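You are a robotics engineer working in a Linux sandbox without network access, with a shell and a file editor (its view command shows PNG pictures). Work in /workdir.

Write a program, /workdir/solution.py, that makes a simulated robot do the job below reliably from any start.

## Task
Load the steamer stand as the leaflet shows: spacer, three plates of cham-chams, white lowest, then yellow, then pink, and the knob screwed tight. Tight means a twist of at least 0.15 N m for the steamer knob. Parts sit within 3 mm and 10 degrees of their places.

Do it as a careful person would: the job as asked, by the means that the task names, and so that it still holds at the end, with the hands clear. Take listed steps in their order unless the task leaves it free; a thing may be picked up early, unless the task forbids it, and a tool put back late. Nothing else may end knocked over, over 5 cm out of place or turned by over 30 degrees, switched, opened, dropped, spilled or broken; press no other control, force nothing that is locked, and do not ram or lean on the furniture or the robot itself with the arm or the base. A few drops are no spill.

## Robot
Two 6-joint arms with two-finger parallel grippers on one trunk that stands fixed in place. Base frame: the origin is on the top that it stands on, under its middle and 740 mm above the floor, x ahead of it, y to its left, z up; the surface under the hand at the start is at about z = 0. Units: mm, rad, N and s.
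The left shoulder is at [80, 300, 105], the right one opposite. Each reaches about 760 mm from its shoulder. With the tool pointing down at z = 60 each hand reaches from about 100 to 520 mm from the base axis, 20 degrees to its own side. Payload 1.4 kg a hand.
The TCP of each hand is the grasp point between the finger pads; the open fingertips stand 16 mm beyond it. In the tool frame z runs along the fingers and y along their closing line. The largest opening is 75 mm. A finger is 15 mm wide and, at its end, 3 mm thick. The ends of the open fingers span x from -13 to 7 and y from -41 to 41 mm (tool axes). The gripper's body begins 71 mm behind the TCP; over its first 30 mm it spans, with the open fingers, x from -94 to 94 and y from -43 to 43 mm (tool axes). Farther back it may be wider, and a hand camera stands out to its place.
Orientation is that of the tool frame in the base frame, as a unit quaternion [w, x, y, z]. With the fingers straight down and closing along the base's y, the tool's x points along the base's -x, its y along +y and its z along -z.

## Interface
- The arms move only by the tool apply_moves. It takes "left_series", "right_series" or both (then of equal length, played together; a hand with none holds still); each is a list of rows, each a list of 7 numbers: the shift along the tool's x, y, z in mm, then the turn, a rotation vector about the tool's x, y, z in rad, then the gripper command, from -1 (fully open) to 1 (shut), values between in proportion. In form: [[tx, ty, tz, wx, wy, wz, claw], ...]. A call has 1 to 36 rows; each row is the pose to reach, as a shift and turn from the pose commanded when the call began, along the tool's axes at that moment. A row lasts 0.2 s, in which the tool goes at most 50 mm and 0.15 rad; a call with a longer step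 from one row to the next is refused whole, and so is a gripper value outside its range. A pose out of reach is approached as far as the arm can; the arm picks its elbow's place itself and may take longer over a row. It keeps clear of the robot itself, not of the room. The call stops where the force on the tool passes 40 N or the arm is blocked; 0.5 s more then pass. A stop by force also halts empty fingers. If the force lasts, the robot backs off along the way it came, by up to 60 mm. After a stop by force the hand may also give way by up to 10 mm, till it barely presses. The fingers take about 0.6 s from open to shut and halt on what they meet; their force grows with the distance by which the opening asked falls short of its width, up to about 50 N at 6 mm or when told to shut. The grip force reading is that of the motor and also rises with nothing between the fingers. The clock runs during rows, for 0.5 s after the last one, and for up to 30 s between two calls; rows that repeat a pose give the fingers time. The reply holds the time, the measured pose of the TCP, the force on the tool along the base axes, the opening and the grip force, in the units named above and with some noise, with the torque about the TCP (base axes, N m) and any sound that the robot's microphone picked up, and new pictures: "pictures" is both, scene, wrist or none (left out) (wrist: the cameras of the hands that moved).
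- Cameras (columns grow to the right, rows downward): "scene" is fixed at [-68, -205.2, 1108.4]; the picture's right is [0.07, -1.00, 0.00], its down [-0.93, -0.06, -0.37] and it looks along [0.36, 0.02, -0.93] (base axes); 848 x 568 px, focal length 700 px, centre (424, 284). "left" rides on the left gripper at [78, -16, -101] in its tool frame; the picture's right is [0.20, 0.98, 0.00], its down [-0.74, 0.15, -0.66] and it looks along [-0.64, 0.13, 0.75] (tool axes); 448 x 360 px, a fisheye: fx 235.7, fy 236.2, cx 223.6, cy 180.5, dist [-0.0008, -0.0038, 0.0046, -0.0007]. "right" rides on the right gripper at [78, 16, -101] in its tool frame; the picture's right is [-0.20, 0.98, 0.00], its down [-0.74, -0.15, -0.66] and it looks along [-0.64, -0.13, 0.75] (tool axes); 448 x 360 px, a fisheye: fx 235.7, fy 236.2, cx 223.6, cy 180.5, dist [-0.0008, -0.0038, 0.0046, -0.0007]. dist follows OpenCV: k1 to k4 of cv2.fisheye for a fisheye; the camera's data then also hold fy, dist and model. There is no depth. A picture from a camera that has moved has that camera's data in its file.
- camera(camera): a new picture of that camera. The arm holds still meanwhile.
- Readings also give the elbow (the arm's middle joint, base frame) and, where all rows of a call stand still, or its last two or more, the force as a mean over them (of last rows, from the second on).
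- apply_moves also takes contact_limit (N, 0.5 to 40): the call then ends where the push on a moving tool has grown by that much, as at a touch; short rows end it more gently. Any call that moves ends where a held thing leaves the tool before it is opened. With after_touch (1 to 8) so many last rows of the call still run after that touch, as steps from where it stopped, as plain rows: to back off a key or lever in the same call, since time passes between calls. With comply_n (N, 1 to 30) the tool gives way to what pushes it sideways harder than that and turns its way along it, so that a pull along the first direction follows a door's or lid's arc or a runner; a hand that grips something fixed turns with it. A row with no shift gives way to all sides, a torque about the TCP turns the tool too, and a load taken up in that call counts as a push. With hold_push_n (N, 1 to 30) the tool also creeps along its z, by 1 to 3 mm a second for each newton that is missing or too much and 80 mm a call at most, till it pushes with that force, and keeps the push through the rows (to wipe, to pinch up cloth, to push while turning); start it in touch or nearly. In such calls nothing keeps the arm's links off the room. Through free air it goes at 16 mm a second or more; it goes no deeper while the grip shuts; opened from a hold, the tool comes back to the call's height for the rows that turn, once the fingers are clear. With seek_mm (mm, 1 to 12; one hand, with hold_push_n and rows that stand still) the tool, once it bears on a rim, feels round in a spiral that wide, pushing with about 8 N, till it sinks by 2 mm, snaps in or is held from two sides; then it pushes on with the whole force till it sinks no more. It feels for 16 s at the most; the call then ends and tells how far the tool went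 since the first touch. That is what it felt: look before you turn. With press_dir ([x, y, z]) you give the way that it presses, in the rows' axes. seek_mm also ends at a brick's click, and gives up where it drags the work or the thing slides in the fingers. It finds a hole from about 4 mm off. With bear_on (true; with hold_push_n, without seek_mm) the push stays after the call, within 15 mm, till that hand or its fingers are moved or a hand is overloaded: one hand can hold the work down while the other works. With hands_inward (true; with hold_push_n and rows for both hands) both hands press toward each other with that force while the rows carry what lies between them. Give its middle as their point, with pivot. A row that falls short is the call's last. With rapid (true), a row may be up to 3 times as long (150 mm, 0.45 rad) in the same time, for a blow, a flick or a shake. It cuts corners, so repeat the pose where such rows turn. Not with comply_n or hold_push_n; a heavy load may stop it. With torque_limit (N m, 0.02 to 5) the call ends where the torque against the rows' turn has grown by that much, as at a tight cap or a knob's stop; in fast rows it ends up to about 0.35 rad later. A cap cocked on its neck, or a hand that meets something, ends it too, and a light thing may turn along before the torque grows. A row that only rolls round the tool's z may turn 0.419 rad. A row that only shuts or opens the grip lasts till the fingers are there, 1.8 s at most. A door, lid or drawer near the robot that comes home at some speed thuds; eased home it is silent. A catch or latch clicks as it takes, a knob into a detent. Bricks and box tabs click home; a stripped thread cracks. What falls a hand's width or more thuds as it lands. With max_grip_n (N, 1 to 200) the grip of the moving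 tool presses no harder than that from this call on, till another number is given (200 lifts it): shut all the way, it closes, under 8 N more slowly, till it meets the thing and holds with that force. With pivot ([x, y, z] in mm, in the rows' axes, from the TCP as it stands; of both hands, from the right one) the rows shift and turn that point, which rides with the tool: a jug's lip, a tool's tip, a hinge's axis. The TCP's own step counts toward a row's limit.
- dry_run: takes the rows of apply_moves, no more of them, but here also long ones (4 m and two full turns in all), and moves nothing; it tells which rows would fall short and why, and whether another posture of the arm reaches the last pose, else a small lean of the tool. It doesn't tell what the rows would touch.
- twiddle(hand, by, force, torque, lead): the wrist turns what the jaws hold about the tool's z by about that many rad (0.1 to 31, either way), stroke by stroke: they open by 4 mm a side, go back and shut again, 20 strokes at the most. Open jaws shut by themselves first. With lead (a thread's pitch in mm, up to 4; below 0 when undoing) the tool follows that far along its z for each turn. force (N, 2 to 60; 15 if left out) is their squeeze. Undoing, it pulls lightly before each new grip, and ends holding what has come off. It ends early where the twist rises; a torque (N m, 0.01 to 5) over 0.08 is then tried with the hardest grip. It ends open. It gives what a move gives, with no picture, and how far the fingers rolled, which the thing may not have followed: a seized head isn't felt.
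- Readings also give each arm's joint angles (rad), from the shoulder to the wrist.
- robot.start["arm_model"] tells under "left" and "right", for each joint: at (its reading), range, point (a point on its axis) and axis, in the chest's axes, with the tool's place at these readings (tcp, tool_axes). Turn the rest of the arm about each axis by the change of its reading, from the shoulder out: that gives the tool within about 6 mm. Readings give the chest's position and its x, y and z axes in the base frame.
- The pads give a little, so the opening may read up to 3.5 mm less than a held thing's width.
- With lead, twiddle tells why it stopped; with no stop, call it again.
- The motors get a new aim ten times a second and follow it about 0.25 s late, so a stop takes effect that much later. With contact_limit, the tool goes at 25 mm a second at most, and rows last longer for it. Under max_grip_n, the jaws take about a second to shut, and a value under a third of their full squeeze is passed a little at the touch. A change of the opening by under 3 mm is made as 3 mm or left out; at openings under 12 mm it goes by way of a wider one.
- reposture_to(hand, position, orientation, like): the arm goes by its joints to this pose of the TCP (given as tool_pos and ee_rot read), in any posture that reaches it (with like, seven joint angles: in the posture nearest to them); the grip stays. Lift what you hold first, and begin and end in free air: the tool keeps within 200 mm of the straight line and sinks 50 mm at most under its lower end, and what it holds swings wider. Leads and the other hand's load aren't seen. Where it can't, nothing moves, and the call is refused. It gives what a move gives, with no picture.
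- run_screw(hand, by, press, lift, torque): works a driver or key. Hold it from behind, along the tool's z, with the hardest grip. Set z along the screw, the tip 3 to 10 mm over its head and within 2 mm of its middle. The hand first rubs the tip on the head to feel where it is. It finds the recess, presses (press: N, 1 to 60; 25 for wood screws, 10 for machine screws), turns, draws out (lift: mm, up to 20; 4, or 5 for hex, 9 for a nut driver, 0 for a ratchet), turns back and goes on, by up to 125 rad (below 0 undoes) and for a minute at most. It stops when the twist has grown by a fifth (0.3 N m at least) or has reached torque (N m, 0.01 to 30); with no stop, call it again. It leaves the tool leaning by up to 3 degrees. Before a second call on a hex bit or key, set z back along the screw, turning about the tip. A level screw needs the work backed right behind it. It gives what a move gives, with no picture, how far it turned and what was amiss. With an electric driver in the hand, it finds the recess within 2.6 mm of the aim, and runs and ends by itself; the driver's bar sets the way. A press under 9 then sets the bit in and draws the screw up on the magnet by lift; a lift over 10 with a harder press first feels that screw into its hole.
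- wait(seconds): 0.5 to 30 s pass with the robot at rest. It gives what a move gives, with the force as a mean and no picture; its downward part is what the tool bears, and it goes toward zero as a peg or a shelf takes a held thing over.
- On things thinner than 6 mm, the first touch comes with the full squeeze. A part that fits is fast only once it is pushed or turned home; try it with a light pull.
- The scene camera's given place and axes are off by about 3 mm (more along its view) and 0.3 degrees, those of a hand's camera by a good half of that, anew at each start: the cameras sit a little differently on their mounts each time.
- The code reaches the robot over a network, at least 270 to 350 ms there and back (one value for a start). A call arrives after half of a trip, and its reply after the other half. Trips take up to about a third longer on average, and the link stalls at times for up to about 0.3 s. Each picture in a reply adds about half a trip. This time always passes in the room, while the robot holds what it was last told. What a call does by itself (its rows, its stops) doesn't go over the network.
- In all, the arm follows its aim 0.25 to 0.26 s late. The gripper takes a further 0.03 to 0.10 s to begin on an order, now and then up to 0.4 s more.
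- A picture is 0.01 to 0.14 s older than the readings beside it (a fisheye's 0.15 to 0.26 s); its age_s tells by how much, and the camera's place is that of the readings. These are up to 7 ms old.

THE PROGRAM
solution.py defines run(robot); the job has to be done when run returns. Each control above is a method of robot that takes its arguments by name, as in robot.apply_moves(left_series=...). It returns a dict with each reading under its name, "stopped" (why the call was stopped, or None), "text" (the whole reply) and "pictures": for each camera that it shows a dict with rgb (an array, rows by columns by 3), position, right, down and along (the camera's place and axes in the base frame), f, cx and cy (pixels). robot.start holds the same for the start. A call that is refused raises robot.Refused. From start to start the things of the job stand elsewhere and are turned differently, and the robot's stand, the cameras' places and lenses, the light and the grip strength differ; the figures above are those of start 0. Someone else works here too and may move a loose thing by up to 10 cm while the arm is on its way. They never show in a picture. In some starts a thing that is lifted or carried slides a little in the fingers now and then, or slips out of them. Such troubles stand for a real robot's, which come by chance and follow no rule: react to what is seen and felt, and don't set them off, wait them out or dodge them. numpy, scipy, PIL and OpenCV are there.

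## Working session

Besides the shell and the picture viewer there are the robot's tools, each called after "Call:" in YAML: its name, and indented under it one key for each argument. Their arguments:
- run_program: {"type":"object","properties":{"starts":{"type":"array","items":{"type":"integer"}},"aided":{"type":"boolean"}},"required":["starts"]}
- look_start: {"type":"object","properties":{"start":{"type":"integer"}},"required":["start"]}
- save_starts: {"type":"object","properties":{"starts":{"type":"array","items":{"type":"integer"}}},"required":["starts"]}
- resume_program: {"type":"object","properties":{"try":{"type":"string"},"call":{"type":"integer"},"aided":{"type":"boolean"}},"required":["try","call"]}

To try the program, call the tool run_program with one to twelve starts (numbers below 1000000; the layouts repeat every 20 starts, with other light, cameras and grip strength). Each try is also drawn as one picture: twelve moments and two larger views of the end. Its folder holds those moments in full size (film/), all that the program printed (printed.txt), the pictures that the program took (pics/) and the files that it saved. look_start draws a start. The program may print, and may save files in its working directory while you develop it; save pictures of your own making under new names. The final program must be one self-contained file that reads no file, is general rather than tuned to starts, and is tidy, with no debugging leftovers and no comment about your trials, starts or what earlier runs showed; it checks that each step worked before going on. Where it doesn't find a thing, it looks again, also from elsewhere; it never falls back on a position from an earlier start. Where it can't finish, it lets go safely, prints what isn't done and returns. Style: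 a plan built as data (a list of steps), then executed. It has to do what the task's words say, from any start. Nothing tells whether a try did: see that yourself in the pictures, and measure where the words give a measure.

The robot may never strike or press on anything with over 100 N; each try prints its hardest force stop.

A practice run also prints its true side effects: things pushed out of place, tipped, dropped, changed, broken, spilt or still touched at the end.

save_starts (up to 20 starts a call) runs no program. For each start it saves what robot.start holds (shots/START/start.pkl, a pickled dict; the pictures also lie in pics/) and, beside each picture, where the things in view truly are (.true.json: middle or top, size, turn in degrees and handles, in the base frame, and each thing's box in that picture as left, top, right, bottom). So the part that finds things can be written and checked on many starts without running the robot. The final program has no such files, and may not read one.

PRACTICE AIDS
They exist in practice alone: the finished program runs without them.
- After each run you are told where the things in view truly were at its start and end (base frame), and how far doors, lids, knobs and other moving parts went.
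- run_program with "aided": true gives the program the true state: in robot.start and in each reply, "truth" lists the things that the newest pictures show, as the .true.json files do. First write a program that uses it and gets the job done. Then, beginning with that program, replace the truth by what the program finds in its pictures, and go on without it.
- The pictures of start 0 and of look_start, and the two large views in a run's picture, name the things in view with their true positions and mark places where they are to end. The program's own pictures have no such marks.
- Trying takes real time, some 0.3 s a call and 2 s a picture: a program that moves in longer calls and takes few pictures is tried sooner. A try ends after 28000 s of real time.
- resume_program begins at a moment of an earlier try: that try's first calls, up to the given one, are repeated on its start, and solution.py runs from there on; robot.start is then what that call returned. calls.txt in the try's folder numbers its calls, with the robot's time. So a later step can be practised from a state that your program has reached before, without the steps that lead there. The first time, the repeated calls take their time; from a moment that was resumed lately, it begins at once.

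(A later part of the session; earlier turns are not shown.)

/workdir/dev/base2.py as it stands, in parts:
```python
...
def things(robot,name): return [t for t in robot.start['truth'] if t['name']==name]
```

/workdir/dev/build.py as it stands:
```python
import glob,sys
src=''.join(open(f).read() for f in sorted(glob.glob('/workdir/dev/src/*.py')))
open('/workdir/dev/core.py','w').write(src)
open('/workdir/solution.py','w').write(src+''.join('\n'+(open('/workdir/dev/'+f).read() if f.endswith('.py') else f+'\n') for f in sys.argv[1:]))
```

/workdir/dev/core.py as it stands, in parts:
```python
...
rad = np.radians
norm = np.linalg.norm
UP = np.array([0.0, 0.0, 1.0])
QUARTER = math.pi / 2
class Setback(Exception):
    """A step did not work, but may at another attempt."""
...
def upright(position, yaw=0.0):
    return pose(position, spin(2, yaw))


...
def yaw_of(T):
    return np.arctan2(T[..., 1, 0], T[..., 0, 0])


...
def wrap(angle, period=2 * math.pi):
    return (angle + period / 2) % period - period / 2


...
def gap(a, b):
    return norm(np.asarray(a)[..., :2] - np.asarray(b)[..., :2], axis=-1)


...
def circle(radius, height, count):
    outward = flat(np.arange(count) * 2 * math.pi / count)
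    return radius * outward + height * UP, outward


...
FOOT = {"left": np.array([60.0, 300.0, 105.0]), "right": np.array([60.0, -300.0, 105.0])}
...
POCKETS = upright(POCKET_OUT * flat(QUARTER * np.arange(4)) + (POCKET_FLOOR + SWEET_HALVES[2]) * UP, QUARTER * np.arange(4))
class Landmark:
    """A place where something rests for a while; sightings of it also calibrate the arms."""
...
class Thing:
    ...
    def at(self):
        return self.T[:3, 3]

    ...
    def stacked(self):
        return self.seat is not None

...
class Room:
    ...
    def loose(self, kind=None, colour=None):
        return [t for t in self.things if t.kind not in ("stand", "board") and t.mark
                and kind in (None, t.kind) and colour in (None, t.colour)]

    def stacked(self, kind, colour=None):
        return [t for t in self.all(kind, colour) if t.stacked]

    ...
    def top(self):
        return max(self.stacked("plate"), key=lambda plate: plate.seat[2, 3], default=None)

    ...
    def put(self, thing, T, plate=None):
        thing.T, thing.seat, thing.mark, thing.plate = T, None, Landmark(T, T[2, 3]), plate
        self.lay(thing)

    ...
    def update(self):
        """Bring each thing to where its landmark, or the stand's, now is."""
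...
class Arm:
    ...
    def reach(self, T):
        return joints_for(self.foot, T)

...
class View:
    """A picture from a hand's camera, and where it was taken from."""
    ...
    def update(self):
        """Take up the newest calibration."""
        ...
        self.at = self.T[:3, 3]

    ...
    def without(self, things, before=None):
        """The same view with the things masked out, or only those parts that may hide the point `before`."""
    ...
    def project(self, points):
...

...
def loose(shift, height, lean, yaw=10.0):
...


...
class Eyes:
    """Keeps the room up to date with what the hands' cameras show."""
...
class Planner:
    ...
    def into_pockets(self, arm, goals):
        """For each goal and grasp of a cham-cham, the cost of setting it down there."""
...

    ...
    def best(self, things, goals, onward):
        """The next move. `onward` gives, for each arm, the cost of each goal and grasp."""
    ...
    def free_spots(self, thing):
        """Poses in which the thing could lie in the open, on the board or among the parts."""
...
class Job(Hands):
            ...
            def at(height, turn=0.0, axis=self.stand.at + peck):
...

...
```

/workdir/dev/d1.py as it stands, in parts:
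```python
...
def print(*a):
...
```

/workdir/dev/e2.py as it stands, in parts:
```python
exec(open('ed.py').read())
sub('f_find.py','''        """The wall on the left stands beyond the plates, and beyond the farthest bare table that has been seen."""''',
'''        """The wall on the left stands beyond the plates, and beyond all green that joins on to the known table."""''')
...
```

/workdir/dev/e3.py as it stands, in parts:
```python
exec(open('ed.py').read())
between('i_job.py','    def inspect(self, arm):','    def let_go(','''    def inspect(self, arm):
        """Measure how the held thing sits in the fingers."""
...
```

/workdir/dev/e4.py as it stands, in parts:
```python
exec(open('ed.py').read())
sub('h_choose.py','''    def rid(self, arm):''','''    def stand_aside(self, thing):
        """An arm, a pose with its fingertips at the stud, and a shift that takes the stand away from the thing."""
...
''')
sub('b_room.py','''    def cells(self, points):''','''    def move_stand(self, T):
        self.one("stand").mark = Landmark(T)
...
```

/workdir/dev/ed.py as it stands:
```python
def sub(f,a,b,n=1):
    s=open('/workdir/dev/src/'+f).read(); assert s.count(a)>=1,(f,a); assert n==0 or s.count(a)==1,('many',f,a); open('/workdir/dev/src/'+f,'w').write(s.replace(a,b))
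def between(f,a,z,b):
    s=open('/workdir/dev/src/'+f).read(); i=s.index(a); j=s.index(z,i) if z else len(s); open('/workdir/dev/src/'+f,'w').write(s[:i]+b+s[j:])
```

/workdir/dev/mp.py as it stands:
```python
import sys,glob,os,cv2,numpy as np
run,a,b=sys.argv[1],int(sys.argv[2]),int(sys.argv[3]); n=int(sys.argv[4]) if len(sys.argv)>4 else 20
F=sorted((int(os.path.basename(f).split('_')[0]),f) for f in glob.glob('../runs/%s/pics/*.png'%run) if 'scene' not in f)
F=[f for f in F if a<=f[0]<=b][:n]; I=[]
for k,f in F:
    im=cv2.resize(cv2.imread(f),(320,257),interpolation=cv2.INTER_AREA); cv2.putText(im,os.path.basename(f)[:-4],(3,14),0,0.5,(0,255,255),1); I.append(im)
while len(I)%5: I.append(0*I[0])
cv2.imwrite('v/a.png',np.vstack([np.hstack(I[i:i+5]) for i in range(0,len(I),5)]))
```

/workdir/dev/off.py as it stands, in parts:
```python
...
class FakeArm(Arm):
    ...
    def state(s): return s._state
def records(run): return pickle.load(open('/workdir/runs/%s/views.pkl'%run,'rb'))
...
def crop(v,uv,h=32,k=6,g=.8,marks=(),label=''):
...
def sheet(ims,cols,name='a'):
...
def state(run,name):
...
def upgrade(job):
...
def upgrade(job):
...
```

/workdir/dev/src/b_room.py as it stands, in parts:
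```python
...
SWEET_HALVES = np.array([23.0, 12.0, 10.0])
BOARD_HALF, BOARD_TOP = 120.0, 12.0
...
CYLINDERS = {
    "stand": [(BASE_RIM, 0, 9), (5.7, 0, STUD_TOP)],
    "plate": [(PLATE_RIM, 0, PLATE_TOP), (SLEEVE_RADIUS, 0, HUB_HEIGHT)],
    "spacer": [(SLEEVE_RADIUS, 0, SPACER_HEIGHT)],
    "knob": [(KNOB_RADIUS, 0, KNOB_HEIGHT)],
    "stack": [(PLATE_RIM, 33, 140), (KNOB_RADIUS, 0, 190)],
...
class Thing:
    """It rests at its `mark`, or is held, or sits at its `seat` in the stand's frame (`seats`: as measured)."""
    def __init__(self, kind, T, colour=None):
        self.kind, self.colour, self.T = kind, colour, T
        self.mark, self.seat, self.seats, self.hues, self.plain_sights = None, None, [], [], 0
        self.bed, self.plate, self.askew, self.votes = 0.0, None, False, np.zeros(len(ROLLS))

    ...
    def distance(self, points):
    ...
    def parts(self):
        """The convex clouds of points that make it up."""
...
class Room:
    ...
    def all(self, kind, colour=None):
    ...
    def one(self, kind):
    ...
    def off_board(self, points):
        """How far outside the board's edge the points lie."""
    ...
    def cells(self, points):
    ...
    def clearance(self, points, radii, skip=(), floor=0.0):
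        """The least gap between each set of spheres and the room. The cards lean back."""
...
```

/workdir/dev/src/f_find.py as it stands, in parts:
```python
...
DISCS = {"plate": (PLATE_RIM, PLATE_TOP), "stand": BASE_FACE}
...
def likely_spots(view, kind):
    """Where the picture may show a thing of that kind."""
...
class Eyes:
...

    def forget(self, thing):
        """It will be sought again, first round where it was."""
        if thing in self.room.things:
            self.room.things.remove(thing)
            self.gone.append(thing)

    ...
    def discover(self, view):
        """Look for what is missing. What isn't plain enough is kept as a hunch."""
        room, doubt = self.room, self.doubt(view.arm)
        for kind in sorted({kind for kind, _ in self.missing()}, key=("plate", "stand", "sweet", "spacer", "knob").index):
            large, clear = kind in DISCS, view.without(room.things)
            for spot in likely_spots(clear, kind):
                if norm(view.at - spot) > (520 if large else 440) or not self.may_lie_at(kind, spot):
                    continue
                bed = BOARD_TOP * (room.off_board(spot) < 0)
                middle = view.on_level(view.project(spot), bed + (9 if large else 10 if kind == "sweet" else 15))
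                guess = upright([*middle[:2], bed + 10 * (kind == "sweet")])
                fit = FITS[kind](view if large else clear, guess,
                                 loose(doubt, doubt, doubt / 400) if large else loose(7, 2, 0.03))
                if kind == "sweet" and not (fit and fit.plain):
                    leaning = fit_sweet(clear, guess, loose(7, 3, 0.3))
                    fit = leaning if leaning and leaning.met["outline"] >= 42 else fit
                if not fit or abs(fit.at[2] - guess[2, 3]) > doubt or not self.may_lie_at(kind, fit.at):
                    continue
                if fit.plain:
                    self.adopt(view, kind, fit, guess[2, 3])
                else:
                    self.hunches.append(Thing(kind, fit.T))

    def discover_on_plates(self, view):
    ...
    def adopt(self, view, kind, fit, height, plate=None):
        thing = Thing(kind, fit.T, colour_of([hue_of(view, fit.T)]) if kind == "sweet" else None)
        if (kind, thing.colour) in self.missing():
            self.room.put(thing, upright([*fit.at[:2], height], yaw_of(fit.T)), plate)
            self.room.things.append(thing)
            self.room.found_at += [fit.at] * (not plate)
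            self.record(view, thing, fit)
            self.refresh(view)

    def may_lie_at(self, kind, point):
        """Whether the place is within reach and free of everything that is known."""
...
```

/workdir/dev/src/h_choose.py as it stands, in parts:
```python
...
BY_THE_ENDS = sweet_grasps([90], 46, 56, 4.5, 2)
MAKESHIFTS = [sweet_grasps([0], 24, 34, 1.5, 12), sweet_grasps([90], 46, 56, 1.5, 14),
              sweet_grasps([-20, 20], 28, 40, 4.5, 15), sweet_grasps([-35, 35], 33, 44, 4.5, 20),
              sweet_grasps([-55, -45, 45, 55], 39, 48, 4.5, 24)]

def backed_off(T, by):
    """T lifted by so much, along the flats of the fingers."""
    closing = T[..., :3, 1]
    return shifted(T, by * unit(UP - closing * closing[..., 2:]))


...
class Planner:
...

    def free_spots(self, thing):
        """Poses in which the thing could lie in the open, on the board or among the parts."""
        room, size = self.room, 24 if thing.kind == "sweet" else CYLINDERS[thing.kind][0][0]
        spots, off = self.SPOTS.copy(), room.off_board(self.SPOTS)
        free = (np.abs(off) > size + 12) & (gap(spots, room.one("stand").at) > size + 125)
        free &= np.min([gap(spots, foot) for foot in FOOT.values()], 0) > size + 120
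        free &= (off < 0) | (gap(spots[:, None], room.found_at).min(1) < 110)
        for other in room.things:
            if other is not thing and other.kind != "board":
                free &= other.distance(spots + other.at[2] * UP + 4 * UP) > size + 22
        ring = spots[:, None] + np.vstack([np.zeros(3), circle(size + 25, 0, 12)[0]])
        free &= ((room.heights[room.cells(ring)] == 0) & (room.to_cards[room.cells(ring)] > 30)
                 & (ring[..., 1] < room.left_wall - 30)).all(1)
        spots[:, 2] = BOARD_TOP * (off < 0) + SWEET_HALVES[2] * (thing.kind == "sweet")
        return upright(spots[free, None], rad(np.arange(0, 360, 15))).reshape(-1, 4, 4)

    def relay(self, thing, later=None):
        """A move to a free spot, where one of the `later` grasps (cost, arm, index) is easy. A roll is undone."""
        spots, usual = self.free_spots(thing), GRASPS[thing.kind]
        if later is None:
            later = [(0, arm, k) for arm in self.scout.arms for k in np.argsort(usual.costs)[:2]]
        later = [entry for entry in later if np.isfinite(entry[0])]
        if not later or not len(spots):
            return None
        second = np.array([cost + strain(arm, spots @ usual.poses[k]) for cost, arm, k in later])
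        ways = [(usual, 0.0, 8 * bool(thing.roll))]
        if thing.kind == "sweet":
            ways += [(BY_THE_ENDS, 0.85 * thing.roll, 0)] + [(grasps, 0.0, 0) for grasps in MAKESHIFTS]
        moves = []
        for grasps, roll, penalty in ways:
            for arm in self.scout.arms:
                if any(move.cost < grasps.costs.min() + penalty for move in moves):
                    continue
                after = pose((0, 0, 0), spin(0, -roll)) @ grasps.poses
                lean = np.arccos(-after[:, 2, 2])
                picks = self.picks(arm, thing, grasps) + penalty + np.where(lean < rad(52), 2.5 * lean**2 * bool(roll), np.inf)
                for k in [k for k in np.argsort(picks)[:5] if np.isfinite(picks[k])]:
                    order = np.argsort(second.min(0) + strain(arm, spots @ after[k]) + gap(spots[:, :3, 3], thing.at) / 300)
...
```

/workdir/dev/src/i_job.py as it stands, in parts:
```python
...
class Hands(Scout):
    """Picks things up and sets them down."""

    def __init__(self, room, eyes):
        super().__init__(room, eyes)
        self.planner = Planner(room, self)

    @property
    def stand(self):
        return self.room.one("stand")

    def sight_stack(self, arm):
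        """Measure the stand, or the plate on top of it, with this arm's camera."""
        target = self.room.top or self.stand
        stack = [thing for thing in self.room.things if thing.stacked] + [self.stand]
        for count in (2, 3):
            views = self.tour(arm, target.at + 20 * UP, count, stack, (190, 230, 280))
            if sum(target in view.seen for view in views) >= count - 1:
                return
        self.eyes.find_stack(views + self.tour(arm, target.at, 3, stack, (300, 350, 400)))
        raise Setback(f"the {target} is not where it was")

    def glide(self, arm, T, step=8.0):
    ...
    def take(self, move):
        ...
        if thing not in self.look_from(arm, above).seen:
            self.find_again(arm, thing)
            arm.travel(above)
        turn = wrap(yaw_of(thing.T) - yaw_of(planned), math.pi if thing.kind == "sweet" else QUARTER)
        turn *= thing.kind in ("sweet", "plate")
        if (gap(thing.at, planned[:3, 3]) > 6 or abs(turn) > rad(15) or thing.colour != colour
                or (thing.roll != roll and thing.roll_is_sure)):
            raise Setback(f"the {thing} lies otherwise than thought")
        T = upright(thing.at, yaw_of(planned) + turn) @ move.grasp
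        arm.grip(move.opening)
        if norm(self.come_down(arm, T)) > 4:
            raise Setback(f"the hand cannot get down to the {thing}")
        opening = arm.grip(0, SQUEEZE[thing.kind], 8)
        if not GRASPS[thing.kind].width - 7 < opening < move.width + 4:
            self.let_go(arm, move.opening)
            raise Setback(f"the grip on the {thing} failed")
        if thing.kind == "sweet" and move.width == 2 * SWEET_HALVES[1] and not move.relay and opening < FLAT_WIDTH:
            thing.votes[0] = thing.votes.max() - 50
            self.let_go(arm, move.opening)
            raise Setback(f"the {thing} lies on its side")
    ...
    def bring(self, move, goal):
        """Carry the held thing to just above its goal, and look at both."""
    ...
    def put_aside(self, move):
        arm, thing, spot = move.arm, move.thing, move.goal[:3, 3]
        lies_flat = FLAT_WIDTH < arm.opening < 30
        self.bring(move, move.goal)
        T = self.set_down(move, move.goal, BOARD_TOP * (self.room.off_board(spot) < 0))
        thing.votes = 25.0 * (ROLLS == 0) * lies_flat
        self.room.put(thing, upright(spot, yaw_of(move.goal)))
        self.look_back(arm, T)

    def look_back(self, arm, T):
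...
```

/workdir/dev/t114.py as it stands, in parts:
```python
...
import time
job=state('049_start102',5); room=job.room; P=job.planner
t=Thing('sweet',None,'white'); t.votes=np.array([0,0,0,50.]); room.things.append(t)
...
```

View /workdir/dev/v/a.png

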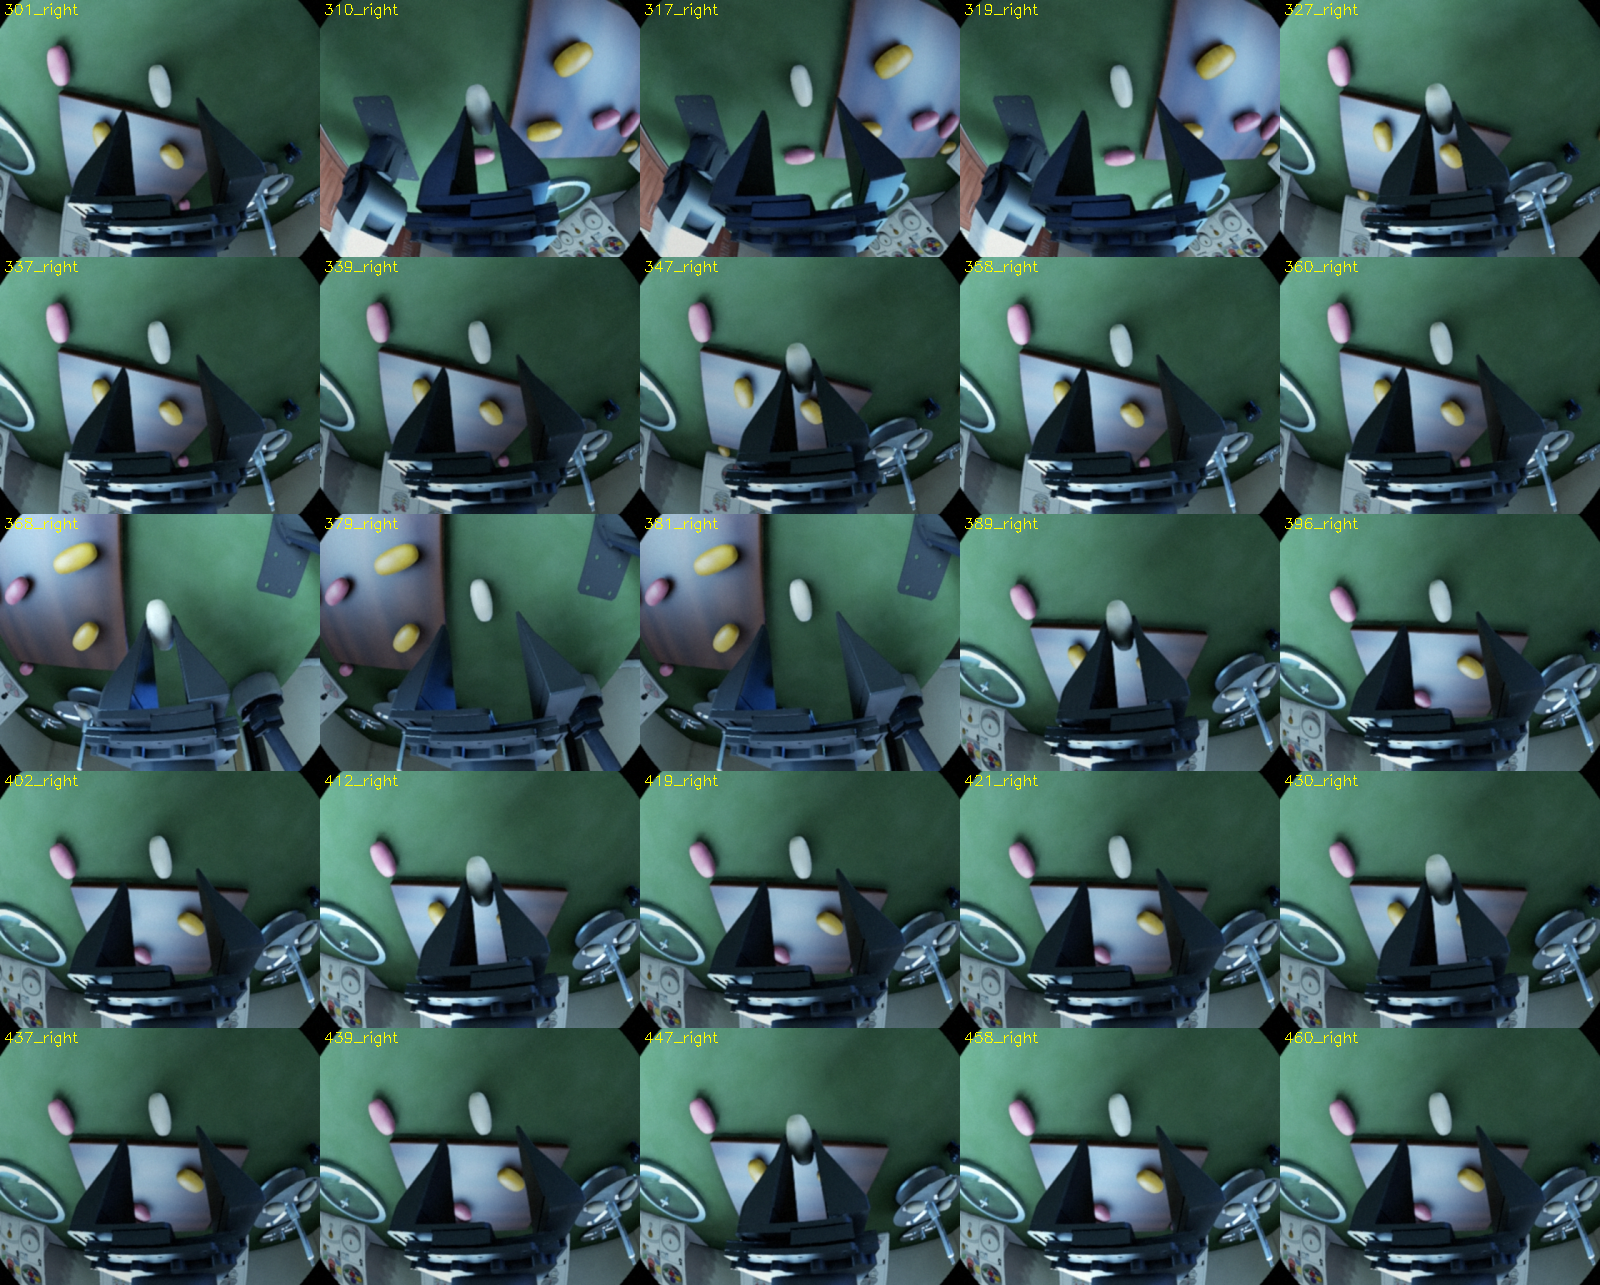

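```bash
cd /workdir/dev; cat > t115.py <<'E'
exec(open('off.py').read())
import time
job=state('049_start102',5); room=job.room; P=job.planner
t=max(room.stacked('sweet'),key=lambda t:t.at[0]); t.stops=[]
y=[x for x in room.loose('sweet','yellow') if gap(x.at,(346,-82,0))<20][0]; room.put(y,upright((295,-136,22),rad(48)))
goals=room.top.T@np.array([POCKETS[0],POCKETS[0]@upright((0,0,0),math.pi)])
rng=np.random.default_rng(0); room.put(t,upright((208,-181,12),0)); S=P.free_spots(t); n=[]
for k,T in [(k,upright((208,-181,12),rad(y))) for k in (1,3) for y in (15,-165,0,90)]+[(3-2*(i%4==0),T) for i,T in enumerate(S[rng.choice(len(S),24)])]:
    t.stops=[]; out=[]; t0=time.time()
    for step in range(5):
        t.votes=50.*(np.arange(4)==k); room.put(t,T); room.update(); m=P.best([t],goals,{a:P.into_pockets(a,goals) for a in room.arms})
        if not m: out.append('none'); break
        roll=np.degrees(math.atan2(m.goal[2,1],m.goal[2,2])); out.append('%s w%d c%.1f %s y%.0f r%.0f'%(m.arm.side[0],m.width,m.cost,m.goal[:2,3].round(),np.degrees(yaw_of(m.goal)),roll))
        if abs(roll)>5: break
        T=upright(m.goal[:3,3],yaw_of(m.goal)); t.stops.append(T)
    n.append(len(out)); print(k,' | '.join(out),'%.1fs'%(time.time()-t0))
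print(np.bincount(n))
E
python3 t115.py
```

```text
1 r w46 c6.7 [ 208. -182.] y15 r-40 1.2s
1 l w46 c6.5 [ 182. -156.] y-60 r-40 1.4s
1 r w46 c6.7 [ 208. -182.] y15 r-40 1.1s
1 r w46 c6.9 [ 208. -182.] y45 r-40 1.1s
3 l w24 c12.0 [ 208. -182.] y15 r0 | l w24 c12.0 [ 208. -182.] y15 r0 | l w24 c12.0 [ 208. -182.] y15 r0 | l w24 c12.0 [ 208. -182.] y15 r0 | l w24 c12.0 [ 208. -182.] y15 r0 4.6s
3 r w46 c8.4 [ 208. -182.] y-165 r-76 1.1s
3 r w46 c8.4 [ 208. -182.] y-165 r-76 1.2s
3 l w24 c12.0 [ 208. -156.] y135 r0 | l w24 c11.8 [ 208. -156.] y135 r0 | l w24 c11.8 [ 208. -156.] y135 r0 | l w24 c11.8 [ 208. -156.] y135 r0 | l w24 c11.8 [ 208. -156.] y135 r0 5.3s
1 l w46 c6.2 [390. 286.] y30 r-40 0.8s
3 l w46 c7.9 [312. 286.] y15 r-76 0.8s
3 l w24 c11.6 [260. 260.] y-75 r0 | l w24 c11.6 [260. 260.] y-75 r0 | l w24 c11.6 [260. 260.] y-75 r0 | l w24 c11.6 [260. 260.] y-75 r0 | l w24 c11.6 [260. 260.] y-75 r0 3.1s
3 l w24 c11.6 [182.  26.] y-90 r0 | l w24 c11.6 [182.  26.] y-90 r0 | l w24 c11.6 [182.  26.] y-90 r0 | l w24 c11.6 [182.  26.] y-90 r0 | l w24 c11.6 [182.  26.] y-90 r0 4.8s
1 r w46 c6.9 [ 208. -182.] y-165 r-40 0.8s
3 l w24 c11.7 [156. -52.] y-105 r0 | l w24 c11.6 [156. -52.] y15 r0 | l w24 c11.6 [156. -52.] y15 r0 | l w24 c11.6 [156. -52.] y15 r0 | l w24 c11.6 [156. -52.] y15 r0 4.4s
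3 l w24 c11.6 [130.  52.] y-60 r0 | l w24 c11.6 [130.  52.] y-60 r0 | l w24 c11.6 [130.  52.] y-60 r0 | l w24 c11.6 [130.  52.] y-60 r0 | l w24 c11.6 [130.  52.] y-60 r0 4.1s
3 r w24 c12.2 [ 130. -104.] y180 r0 | r w46 c9.8 [ 156. -104.] y90 r-76 1.6s
1 l w46 c6.2 [156.  78.] y-90 r-40 1.1s
3 r w24 c12.2 [ 390. -104.] y75 r0 | r w24 c12.1 [ 390. -104.] y75 r0 | r w24 c12.1 [ 390. -104.] y75 r0 | r w24 c12.1 [ 390. -104.] y75 r0 | r w24 c12.1 [ 390. -104.] y75 r0 5.0s
3 l w46 c7.9 [312. 312.] y120 r-76 0.6s
3 l w24 c11.6 [416. 234.] y-15 r0 | l w24 c11.6 [416. 234.] y-15 r0 | l w24 c11.6 [416. 234.] y-15 r0 | l w24 c11.6 [416. 234.] y-15 r0 | l w24 c11.6 [416. 234.] y-15 r0 2.5s
1 l w46 c6.2 [260. 234.] y45 r-40 0.9s
3 l w46 c7.9 [286. 364.] y30 r-76 0.6s
3 r w24 c12.3 [ 390. -104.] y-105 r0 | r w24 c12.1 [ 390. -104.] y-105 r0 | r w24 c12.1 [ 390. -104.] y-105 r0 | r w24 c12.1 [ 390. -104.] y-105 r0 | r w24 c12.1 [ 390. -104.] y-105 r0 4.8s
3 l w24 c11.6 [338. 390.] y15 r0 | l w46 c7.9 [338. 390.] y165 r-76 1.1s
1 l w46 c6.2 [312. 260.] y-45 r-40 0.8s
3 r w24 c12.7 [ 208. -182.] y-165 r0 | r w46 c8.4 [ 208. -182.] y-165 r-76 1.6s
3 l w46 c7.9 [286. 234.] y135 r-76 0.7s
3 l w24 c11.6 [416. 312.] y-135 r0 | l w24 c11.6 [416. 312.] y-135 r0 | l w24 c11.6 [416. 312.] y-135 r0 | l w24 c11.6 [416. 312.] y-135 r0 | l w24 c11.6 [416. 312.] y-135 r0 2.7s
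1 l w46 c6.2 [182.  52.] y135 r-40 1.1s
3 l w46 c8.0 [ 390. -104.] y75 r-76 1.1s
3 l w24 c11.6 [312. 390.] y-60 r0 | l w24 c11.6 [312. 390.] y0 r0 | l w46 c7.9 [312. 390.] y75 r-76 1.8s
3 r w46 c8.7 [ 156. -130.] y-165 r-76 0.5s
[ 0 18  3  1  0 10]
```

```bash
cd /workdir/dev; python3 - <<'E'
exec(open('ed.py').read())
sub('b_room.py','self.mark, self.seat, self.seats, self.hues, self.plain_sights = None, None, [], [], 0',
 'self.mark, self.seat, self.seats, self.stops, self.hues, self.plain_sights = None, None, [], [], [], 0')
between('h_choose.py','    def free_spots(self, thing):','    def relay(self','''    def elbow_room(self, thing, spots):
        """How far the thing would lie from its nearest neighbour on each spot."""
        return np.min([other.distance(spots * (1, 1, 0) + (other.at[2] + 4) * UP) for other in self.room.things
                       if other is not thing and other.kind != "board"], 0) - thing.size

    def free_spots(self, thing):
        """Poses in which the thing could lie in the open, on the board or among the parts. None is used twice."""
        room, size = self.room, thing.size
        spots, off = self.SPOTS.copy(), room.off_board(self.SPOTS)
        free = (np.abs(off) > size + 12) & (gap(spots, room.one("stand").at) > size + 125)
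        free &= np.min([gap(spots, foot) for foot in FOOT.values()], 0) > size + 120
        free &= ((off < 0) | (gap(spots[:, None], room.found_at).min(1) < 110)) & (self.elbow_room(thing, spots) > 22)
        ring = spots[:, None] + np.vstack([np.zeros(3), circle(size + 25, 0, 12)[0]])
        free &= ((room.heights[room.cells(ring)] == 0) & (room.to_cards[room.cells(ring)] > 30)
                 & (ring[..., 1] < room.left_wall - 30)).all(1)
        spots[:, 2] = BOARD_TOP * (off < 0) + SWEET_HALVES[2] * (thing.kind == "sweet")
        poses = upright(spots[free, None], rad(np.arange(0, 360, 15))).reshape(-1, 4, 4)
        for stop in thing.stops[-4:]:
            poses = poses[(gap(poses[:, :3, 3], stop[:3, 3]) > 40) | (np.abs(wrap(yaw_of(poses) - yaw_of(stop), math.pi)) > rad(35))]
        return poses

''')
sub('b_room.py','''    @property
    def stacked(self):
        return self.seat is not None
''','''    @property
    def size(self):
        return 24.0 if self.kind == "sweet" else CYLINDERS[self.kind][0][0]

    @property
    def stacked(self):
        return self.seat is not None
''')
sub('h_choose.py','''        ways = [(usual, 0.0, 8 * bool(thing.roll))]
        if thing.kind == "sweet":
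            ways += [(BY_THE_ENDS, 0.85 * thing.roll, 0)] + [(grasps, 0.0, 0) for grasps in MAKESHIFTS]
        moves = []
''','''        ways, moves = [(usual, 0.0, 0)], []
        if thing.kind == "sweet":
            rolls = (QUARTER, -QUARTER) if thing.roll == QUARTER else (thing.roll,) * bool(thing.roll)
            ways = [(BY_THE_ENDS, share * roll, penalty) for share, penalty in UNROLLING for roll in rolls]
            ways += [(grasps, 0.0, 12 * bool(rolls)) for grasps in (usual, BY_THE_ENDS, *MAKESHIFTS)]
''')
sub('h_choose.py','''

def backed_off(T, by):''','''UNROLLING = [(0.85, 0), (0.66, 2), (0.4, 6)]  # the share of a roll that is undone (the rest goes by itself), and its cost


def backed_off(T, by):''')
sub('i_job.py','''        self.bring(move, move.goal)
        T = self.set_down''','''        self.bring(move, move.goal)
        if self.planner.elbow_room(thing, spot) < 14:
            raise Setback(f"the spot for the {thing} has been taken")
        T = self.set_down''')
sub('i_job.py','''        self.room.put(thing, upright(spot, yaw_of(move.goal)))
''','''        self.room.put(thing, upright(spot, yaw_of(move.goal)))
        thing.stops.append(thing.T)
''')
sub('i_job.py','''        T = upright(thing.at, yaw_of(planned) + turn) @ move.grasp
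''','''        T = upright(thing.at, yaw_of(planned) + turn) @ move.grasp
        if arm.clearance(arm.reach(T), move.opening, [thing])[0] < -3:
            raise Setback(f"something is in the way of the {thing}")
''')
E
sed -n 24,36p src/h_choose.py; grep -n "def relay" -A32 src/h_choose.py | sed -n 8,34p
cat >> off.py <<'E'
Thing.stops=[]
E
python3 build.py; python3 t115.py
```

```text
    on_pad = np.c_[np.clip(2 * tilt, -1, 1) * (7 - depth), 0 * tilt, 16 - depth * (1 - np.abs(bank))]
    axes = hand_axes(half + skew, tilt, bank)
    return Grasps(pose(-(axes @ on_pad[..., None])[..., 0], axes), cost + 2.5 * tilt**2 + 20 * bank**2, width, opening)


GRASPS = {"spacer": round_grasps(21, 18), "plate": round_grasps(33, 18), "knob": round_grasps(29, 32),
          "sweet": sweet_grasps([0], 24, 34, 4.5, 0)}
BY_THE_ENDS = sweet_grasps([90], 46, 56, 4.5, 2)
MAKESHIFTS = [sweet_grasps([0], 24, 34, 1.5, 12), sweet_grasps([90], 46, 56, 1.5, 14),
              sweet_grasps([-20, 20], 28, 40, 4.5, 15), sweet_grasps([-35, 35], 33, 44, 4.5, 20),
              sweet_grasps([-55, -45, 45, 55], 39, 48, 4.5, 24)]
UNROLLING = [(0.85, 0), (0.66, 2), (0.4, 6)]  # the share of a roll that is undone (the rest goes by itself), and its cost

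187-            return None
188-        second = np.array([cost + strain(arm, spots @ usual.poses[k]) for cost, arm, k in later])
189-        ways, moves = [(usual, 0.0, 0)], []
190-        if thing.kind == "sweet":
191-            rolls = (QUARTER, -QUARTER) if thing.roll == QUARTER else (thing.roll,) * bool(thing.roll)
192-            ways = [(BY_THE_ENDS, share * roll, penalty) for share, penalty in UNROLLING for roll in rolls]
193-            ways += [(grasps, 0.0, 12 * bool(rolls)) for grasps in (usual, BY_THE_ENDS, *MAKESHIFTS)]
194-        for grasps, roll, penalty in ways:
195-            for arm in self.scout.arms:
196-                if any(move.cost < grasps.costs.min() + penalty for move in moves):
197-                    continue
198-                after = pose((0, 0, 0), spin(0, -roll)) @ grasps.poses
199-                lean = np.arccos(-after[:, 2, 2])
200-                picks = self.picks(arm, thing, grasps) + penalty + np.where(lean < rad(52), 2.5 * lean**2 * bool(roll), np.inf)
201-                for k in [k for k in np.argsort(picks)[:5] if np.isfinite(picks[k])]:
202-                    order = np.argsort(second.min(0) + strain(arm, spots @ after[k]) + gap(spots[:, :3, 3], thing.at) / 300)
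203-                    near = order[self.SAMPLE[self.SAMPLE < len(order)]]
204-                    T = landing(spots[near] @ after[k], grasps.width, spots[near, 2, 3] // BOARD_TOP * BOARD_TOP)
205-                    cost = picks[k] + effort(arm, T, grasps.width + LETTING_GO, [thing]) + gap(T[:, :3, 3], thing.at) / 300
206-                    for way, (onward, taker, g) in enumerate(later):
207-                        if (served := (second[:, near].argmin(0) == way) & np.isfinite(cost)).any():
208-                            cost[served] += onward + effort(taker, spots[near[served]] @ usual.poses[g], usual.opening, [thing])
209-                    goal = spots[near[cost.argmin()]] @ pose((0, 0, 0), spin(0, -roll))
210-                    moves.append(Move(cost.min(), arm, thing, grasps.poses[k], *grasps[2:], goal, True))
211-        return min((move for move in moves if np.isfinite(move.cost)), key=lambda move: move.cost, default=None)
212-
1 r w46 c6.7 [ 208. -182.] y15 r-40 0.4s
1 l w46 c6.5 [ 182. -156.] y-60 r-40 0.6s
1 r w46 c6.7 [ 208. -182.] y15 r-40 0.4s
1 r w46 c6.9 [ 208. -182.] y45 r-40 0.3s
3 r w46 c8.4 [ 208. -182.] y15 r76 0.9s
3 r w46 c8.4 [ 208. -182.] y-165 r-76 1.0s
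3 r w46 c8.4 [ 208. -182.] y-165 r-76 1.0s
3 r w46 c9.5 [ 208. -182.] y-165 r59 0.3s
1 l w46 c6.2 [390. 286.] y30 r-40 0.4s
3 l w46 c7.9 [312. 286.] y15 r-76 0.8s
3 l w46 c8.8 [260. 260.] y-60 r76 0.6s
3 l w46 c9.0 [182.  52.] y75 r-59 0.7s
1 r w46 c6.9 [ 208. -182.] y-165 r-40 0.4s
3 l w46 c8.1 [156.   0.] y-165 r76 0.8s
3 l w46 c9.0 [130.  52.] y120 r59 0.5s
3 l w46 c9.1 [ 156. -104.] y105 r59 0.6s
1 l w46 c6.2 [156.  78.] y-90 r-40 0.5s
3 l w46 c9.1 [ 364. -104.] y-75 r59 0.8s
3 l w46 c7.9 [312. 312.] y120 r-76 1.0s
3 l w46 c9.0 [416. 234.] y15 r-59 0.4s
1 l w46 c6.2 [260. 234.] y45 r-40 0.6s
3 l w46 c7.9 [286. 364.] y30 r-76 0.9s
3 l w46 c9.3 [ 364. -104.] y105 r-59 0.9s
3 l w46 c9.0 [338. 390.] y-15 r59 0.5s
1 l w46 c6.2 [312. 260.] y-45 r-40 0.5s
3 r w46 c10.1 [ 208. -182.] y45 r-59 0.4s
3 l w46 c7.9 [286. 234.] y135 r-76 0.6s
3 l w46 c9.0 [416. 312.] y-165 r59 0.5s
1 l w46 c6.2 [182.  52.] y135 r-40 0.5s
3 l w46 c8.0 [ 390. -104.] y75 r-76 0.8s
3 l w46 c7.9 [312. 390.] y-105 r76 0.8s
3 r w46 c8.7 [ 156. -130.] y-165 r-76 0.8s
[ 0 32]
```

```bash
cd /workdir/dev; python3 - <<'E'
exec(open('ed.py').read())
sub('f_find.py','''    def forget(self, thing):''','''    def expects(self, view, point, kind, colour=None):
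        """Whether such a thing is missing, or a cham-cham that the picture didn't show may have been moved there."""
        return any(kind == wanted[0] and colour in (None, wanted[1]) for wanted in self.missing()) or (
            kind == "sweet" and self.anywhere and norm(view.at - point) < 330
            and any(gap(thing.at, point) < 120 and thing not in view.seen for thing in self.room.loose(kind, colour)))

    def forget(self, thing):''')
sub('f_find.py','''        """Look for what is missing. What isn't plain enough is kept as a hunch."""
        room, doubt = self.room, self.doubt(view.arm)
        for kind in sorted({kind for kind, _ in self.missing()}, key=("plate", "stand", "sweet", "spacer", "knob").index):
            large, clear = kind in DISCS, view.without(room.things)
            for spot in likely_spots(clear, kind):
                if norm(view.at - spot) > (520 if large else 440) or not self.may_lie_at(kind, spot):
                    continue
''','''        """Look for what is missing or has been moved. What isn't plain enough is kept as a hunch."""
        room, doubt, missing = self.room, self.doubt(view.arm), {kind for kind, _ in self.missing()}
        for kind in ("plate", "stand", "sweet", "spacer", "knob"):
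            if kind not in missing and not (kind == "sweet" and self.anywhere):
                continue
            large, clear = kind in DISCS, view.without(room.things)
            for spot in likely_spots(clear, kind):
                if norm(view.at - spot) > (520 if large else 440) or not (
                        self.may_lie_at(kind, spot) and self.expects(view, spot, kind)):
                    continue
''')
sub('f_find.py','''                else:
                    self.hunches.append''','''                elif kind in missing:
                    self.hunches.append''')
sub('f_find.py','''        if (kind, thing.colour) in self.missing():
            self.room.put''','''        if self.expects(view, fit.at, kind, thing.colour):
            self.room.put''')
E
python3 build.py; cat > t116.py <<'E'
# false "moved" adoptions: rebuild the room of each record from what was known then
exec(open('off.py').read())
import glob,time
n=0; cpu=0; C=[]
for d in sorted(glob.glob('../runs/%s_start*/state1.pkl'%sys.argv[1])):
    run=d.split('/')[2]; V=records(run); job=upgrade(state(run,1)); room,eyes=job.room,job.eyes; eyes.anywhere=True; eyes.refresh=lambda v:None; eyes.record=lambda *a:None; eyes.missing=lambda:[]
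    I=[i for i,r in enumerate(V) if not any(w in r['tag'] for w in('calibrate','find_discs','find_small')) and i>20]
    for i in I:
        r=V[i]; v=View(r['pic'],FakeArm(r)); v.rec=r; eyes.practice[v.arm]=30; room.things=[]
        if sum(t[0]=='sweet' for t in r['things'])<12: continue
        for k,c,T,seat in r['things']:
            t=Thing(k,T,c); t.seat=seat; t.mark=Landmark(T) if seat is None and not (r['held'] and norm(T[:3,3]-v.tool[:3,3])<40) else None; room.things.append(t)
        m=len(room.things); t0=time.process_time(); eyes.discover(v); cpu+=time.process_time()-t0; n+=1
        for t in room.things[m:]:
            near=min(((gap(x.at,t.at),x) for x in room.things[:m] if x.kind=='sweet'),key=lambda x:x[0]); tr=[(x['name'][:6],x['centre']) for x in r['truth'] or [] if gap(x['centre'],t.at)<25]
            print(run,i,r['tag'],t,t.at.round(),'known',near[1],'%.0f off'%near[0],tr,flush=True); C.append(crop(v,v.project(t.at),40,3,label='%s %d'%(run[-3:],i)))
print(n,cpu/n)
if C: sheet(C[:30],6,sys.argv[2])
E
(timeout 550 python3 t116.py '03[5-8]' a > o1.txt 2>&1 &) ; timeout 550 python3 t116.py '04[0-9]' b; sleep 5; cat o1.txt
```

```text
041_start87 27 g/sight_stack yellow cham-cham [215.  10.  10.] known yellow cham-cham 74 off [('yellow', [213.0, 10.0, 10.0])]
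041_start87 30 g/sight_stack yellow cham-cham [213.   9.  10.] known yellow cham-cham 75 off [('yellow', [213.0, 10.0, 10.0])]
041_start87 31 g/sight_stack yellow cham-cham [213.   9.  10.] known yellow cham-cham 75 off [('yellow', [213.0, 10.0, 10.0])]
041_start96 49 g/take white cham-cham [184.   6.  10.] known white cham-cham 61 off [('white ', [182.0, 7.0, 10.0])]
889 0.239235783407199
035_start41 29 g/follow_hunch white cham-cham [180. 198.  10.] known white cham-cham 73 off [('white ', [181.0, 198.0, 10.0])]
035_start41 40 g/take white cham-cham [181. 198.  10.] known white cham-cham 72 off [('white ', [181.0, 198.0, 10.0])]
035_start41 41 g/inspect white cham-cham [182. 198.  10.] known white cham-cham 72 off [('white ', [181.0, 198.0, 10.0])]
035_start41 42 g/look_back white cham-cham [182. 198.  10.] known white cham-cham 71 off [('white ', [181.0, 198.0, 10.0])]
035_start41 52 g/sight_stack white cham-cham [181. 200.  10.] known white cham-cham 71 off [('white ', [181.0, 198.0, 10.0])]
035_start41 53 g/sight_stack white cham-cham [182. 199.  10.] known white cham-cham 71 off [('white ', [181.0, 198.0, 10.0])]
035_start41 56 g/sight_stack white cham-cham [182. 199.  10.] known white cham-cham 71 off [('white ', [181.0, 198.0, 10.0])]
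035_start52 40 g/take white cham-cham [286.  91.  22.] known yellow cham-cham 56 off [('white ', [285.0, 93.0, 22.0])]
035_start52 41 g/find_again white cham-cham [286.  92.  22.] known yellow cham-cham 56 off [('white ', [285.0, 93.0, 22.0])]
035_start52 43 g/find_again white cham-cham [287.  92.  22.] known yellow cham-cham 57 off [('white ', [285.0, 93.0, 22.0])]
036_start65 44 g/take white cham-cham [255. -34.  10.] known pink cham-cham 56 off [('white ', [254.0, -32.0, 10.0])]
```

```bash
cd /workdir/dev; tail -n +12 o1.txt
python3 build.py dbg.py d1.py "ATTEMPTS=8"
```

```text
(no output)
```

Call:
run_program:
  starts: [103,104,105,106,107,108,109,110,111,112]
  aided: true

```text
start 103: the simulator could not run this start; take another

start 104: the simulator could not run this start; take another

start 105: the simulator could not run this start; take another

start 106: the program ran to its end; ended at 1814 s after 739 calls; force stops 0; side effects: none; picture: runs/050_start106/film.png
truly, at the start (base frame, mm): steamer stand middle [331.0, 65.0, 84.0], turned 175.0 degrees; spacer sleeve middle [199.0, 115.0, 12.0], turned -5.0 degrees; steamer plate middle [262.0, 272.0, 20.0], turned -32.0 degrees; white cham-cham middle [198.0, -17.0, 10.0], turned 0.0 degrees; white cham-cham middle [252.0, -329.0, 10.0], turned -17.0 degrees; white cham-cham middle [514.0, -286.0, 10.0], turned -106.0 degrees; white cham-cham middle [206.0, -211.0, 10.0], turned 38.0 degrees; steamer plate middle [419.0, 518.0, 20.0], turned -91.0 degrees; yellow cham-cham middle [456.0, -128.0, 22.0], turned -30.0 degrees; yellow cham-cham middle [279.0, -156.0, 22.0], turned 106.0 degrees; yellow cham-cham middle [218.0, 54.0, 10.0], turned 127.0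 degrees; yellow cham-cham middle [455.0, -29.0, 10.0], turned 178.0 degrees; steamer plate middle [530.0, 283.0, 20.0], turned -138.0 degrees; pink cham-cham middle [390.0, -149.0, 22.0], turned -34.0 degrees; pink cham-cham middle [506.0, -196.0, 10.0], turned 77.0 degrees; pink cham-cham middle [260.0, -45.0, 12.0], turned -1.0 degrees
truly, at the end (base frame, mm): steamer stand middle [335.0, 68.0, 84.0], turned 144.0 degrees; steamer plate middle [335.0, 68.0, 55.0], turned -36.0 degrees; white cham-cham middle [373.0, 41.0, 47.0], turned -36.0 degrees; white cham-cham middle [308.0, 31.0, 48.0], turned 55.0 degrees; white cham-cham middle [298.0, 94.0, 50.0], turned 144.0 degrees; steamer plate middle [335.0, 68.0, 95.0], turned -126.0 degrees; yellow cham-cham middle [307.0, 31.0, 88.0], turned 54.0 degrees; yellow cham-cham middle [298.0, 94.0, 89.0], turned 144.0 degrees; yellow cham-cham middle [372.0, 41.0, 87.0], turned 144.0 degrees; steamer plate middle [335.0, 68.0, 135.0], turned 144.0 degrees; pink cham-cham middle [372.0, 42.0, 127.0], turned -36.0 degrees; pink cham-cham middle [308.0, 30.0, 128.0], turned 54.0 degrees; pink cham-cham middle [298.0, 95.0, 129.0], turned -36.0 degrees; pink cham-cham middle [363.0, 105.0, 128.0], turned 54.0 degrees; steamer knob middle [335.0, 68.0, 171.0], turned 40.0 degrees; pot lid middle [208.0, -465.0, 10.0], turned 90.0 degrees

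start 107: the simulator could not run this start; take another

start 108: the simulator could not run this start; take another

start 109: the simulator could not run this start; take another

start 110: the simulator could not run this start; take another

start 111: the simulator could not run this start; take another

start 112: the simulator could not run this start; take another
```

```bash
ps aux --sort=-%mem | head -8 | cut -c1-160; free -m; df -h /workdir /tmp | cat; ls -d /workdir/runs/05*; for d in /workdir/runs/050_*; do echo $d; ls $d | tr '\n' ' '; echo; tail -2 $d/log.txt 2>/dev/null | cut -c1-150; done; cat /workdir/dev/o1.txt | tail -5
```

```text
USER       PID %CPU %MEM    VSZ   RSS TTY      STAT START   TIME COMMAND
root         1  0.3  0.3  67804 15012 ?        S<Ll 00:11   4:19 /process_api --firecracker-init --addr 0.0.0.0:2024 --max-ws-buffer-size 32768 --block-local-co
agent    13453  0.0  0.1   7112  4236 ?        R    21:53   0:00 ps aux --sort=-%mem
agent      451  0.0  0.0   6220  3476 ?        Ss   00:11   0:01 bash /dev/fd/3
agent    13449  0.0  0.0   6220  3472 ?        S    21:53   0:00 bash /dev/fd/3
agent    13455  0.0  0.0   7696  3416 ?        S    21:53   0:00 cut -c1-160
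agent    13454  0.0  0.0   7696  3276 ?        S    21:53   0:00 head -8
               total        used        free      shared  buff/cache   available
Mem:            3984         305        3757          13          92        3679
Swap:              0           0           0
Filesystem      Size  Used Avail Use% Mounted on
/dev/vda        252G  7.9G   74G  10% /
/dev/vda        252G  7.9G   74G  10% /
/workdir/runs/050_start103
/workdir/runs/050_start104
/workdir/runs/050_start105
/workdir/runs/050_start106
/workdir/runs/050_start107
/workdir/runs/050_start108
/workdir/runs/050_start109
/workdir/runs/050_start110
/workdir/runs/050_start111
/workdir/runs/050_start112
/workdir/runs/050_start103
log.txt pics printed.txt solution.py state0.pkl state1.pkl state2.pkl state3.pkl state4.pkl state5.pkl state6.pkl state7.pkl state8.pkl 
== 8 [409 v89 t936] lay the pink cham-chams in it
[409 v89 t936] take left pink cham-cham at [ 359. -137.   22.] [  0. -49. -49. -63.] h-39 t24 b8 -> [405.  42. 128.] h-54 t24 b8 w24 cost 0.9
/workdir/runs/050_start104
fail212.pkl fail73.pkl log.txt pics printed.txt solution.py state0.pkl state1.pkl state2.pkl state3.pkl state4.pkl state5.pkl state6.pkl 
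   down [-0.8 -0.1 -0.2]
[378 v79 t902] take right yellow cham-cham askew at [ 466. -536.   12.] [  0. -49. -24. -13.] h-110 t-8 b0 -> [ 442. -468.   22.] h-96 t-8 b0 w24 cost
/workdir/runs/050_start105
fail126.pkl log.txt pics printed.txt solution.py state0.pkl state1.pkl state2.pkl state3.pkl state4.pkl state5.pkl state6.pkl 
   down [0.1 0.3 0.2]
   v80 put [ 337.8 -102.8   22. ] [ -1.  -4. -20.   0.] TRUE [ 337. -103.   22.] y166 t0
/workdir/runs/050_start106
calls.txt film film.png log.txt pics printed.txt solution.py state0.pkl state1.pkl state10.pkl state11.pkl state12.pkl state2.pkl state3.pkl state4.pkl state5.pkl state6.pkl state7.pkl state8.pkl state9.pkl views.pkl 
== 11 [737 v150 t1808] take the hands away
== end [739 v150 t1813] cpu 252
/workdir/runs/050_start107
log.txt pics printed.txt solution.py state0.pkl state1.pkl state2.pkl state3.pkl state4.pkl state5.pkl state6.pkl 
   opening 24.8 4.4
   v88 in hand [ 0.   0.1  0.5 -0.  -1.2 -0.4] 24.8 est [467. -30. 133.] TRUE [467. -31. 133.] y-4 t0
/workdir/runs/050_start108
fail69.pkl log.txt pics printed.txt solution.py state0.pkl state1.pkl state2.pkl state3.pkl state4.pkl state5.pkl state6.pkl 
   v71 in hand [-0.2  0.1 -0.3  1.  -1.1 -0.2] 23.8 est [399. 138. 136.] TRUE [399. 138. 136.] y-176 t0
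   down [-0.1 -0.3  0.1]
/workdir/runs/050_start109
fail351.pkl log.txt pics printed.txt solution.py state0.pkl state1.pkl state2.pkl state3.pkl state4.pkl state5.pkl state6.pkl 
   down [-0.1 -0.2  0.5]
[374 v77 t897] take left yellow cham-cham at [237.  91.  10.] [  0. -37. -75. -68.] h-111 t-0 b-8 -> [356. 241.  88.] h100 t-0 b-8 w24 cost 0.6
/workdir/runs/050_start110
fail288.pkl log.txt pics printed.txt solution.py state0.pkl state1.pkl state2.pkl state3.pkl state4.pkl state5.pkl state6.pkl state7.pkl 
   opening 17.7 55.9
   v86 in hand [ 0.3  0.3  0.2 -0.1  0.1 -0. ] 17.7 est [217. 490.  43.] TRUE [217. 491.  43.] y-18 t0
/workdir/runs/050_start111
fail66.pkl log.txt pics printed.txt solution.py state0.pkl state1.pkl state2.pkl state3.pkl state4.pkl state5.pkl state6.pkl 
   down [-0.3  0.3 -0. ]
[398 v80 t937] take right yellow cham-cham at [ 462. -207.   22.] [  0. -91. -24. -65.] h36 t8 b0 -> [ 338. -130.   22.] h-32 t8 b0 w24 cost 4.1 RELAY
/workdir/runs/050_start112
log.txt pics printed.txt solution.py state0.pkl state1.pkl state2.pkl state3.pkl state4.pkl state5.pkl state6.pkl 
   opening 24.2 6.2
   v76 in hand [-0.2  0.1  0.1  0.6 -0.5  0.1] 24.2 est [330. 199. 135.] TRUE [330. 199. 135.] y60 t0
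035_start41 56 g/sight_stack white cham-cham [182. 199.  10.] known white cham-cham 71 off [('white ', [181.0, 198.0, 10.0])]
035_start52 40 g/take white cham-cham [286.  91.  22.] known yellow cham-cham 56 off [('white ', [285.0, 93.0, 22.0])]
035_start52 41 g/find_again white cham-cham [286.  92.  22.] known yellow cham-cham 56 off [('white ', [285.0, 93.0, 22.0])]
035_start52 43 g/find_again white cham-cham [287.  92.  22.] known yellow cham-cham 57 off [('white ', [285.0, 93.0, 22.0])]
036_start65 44 g/take white cham-cham [255. -34.  10.] known pink cham-cham 56 off [('white ', [254.0, -32.0, 10.0])]
```

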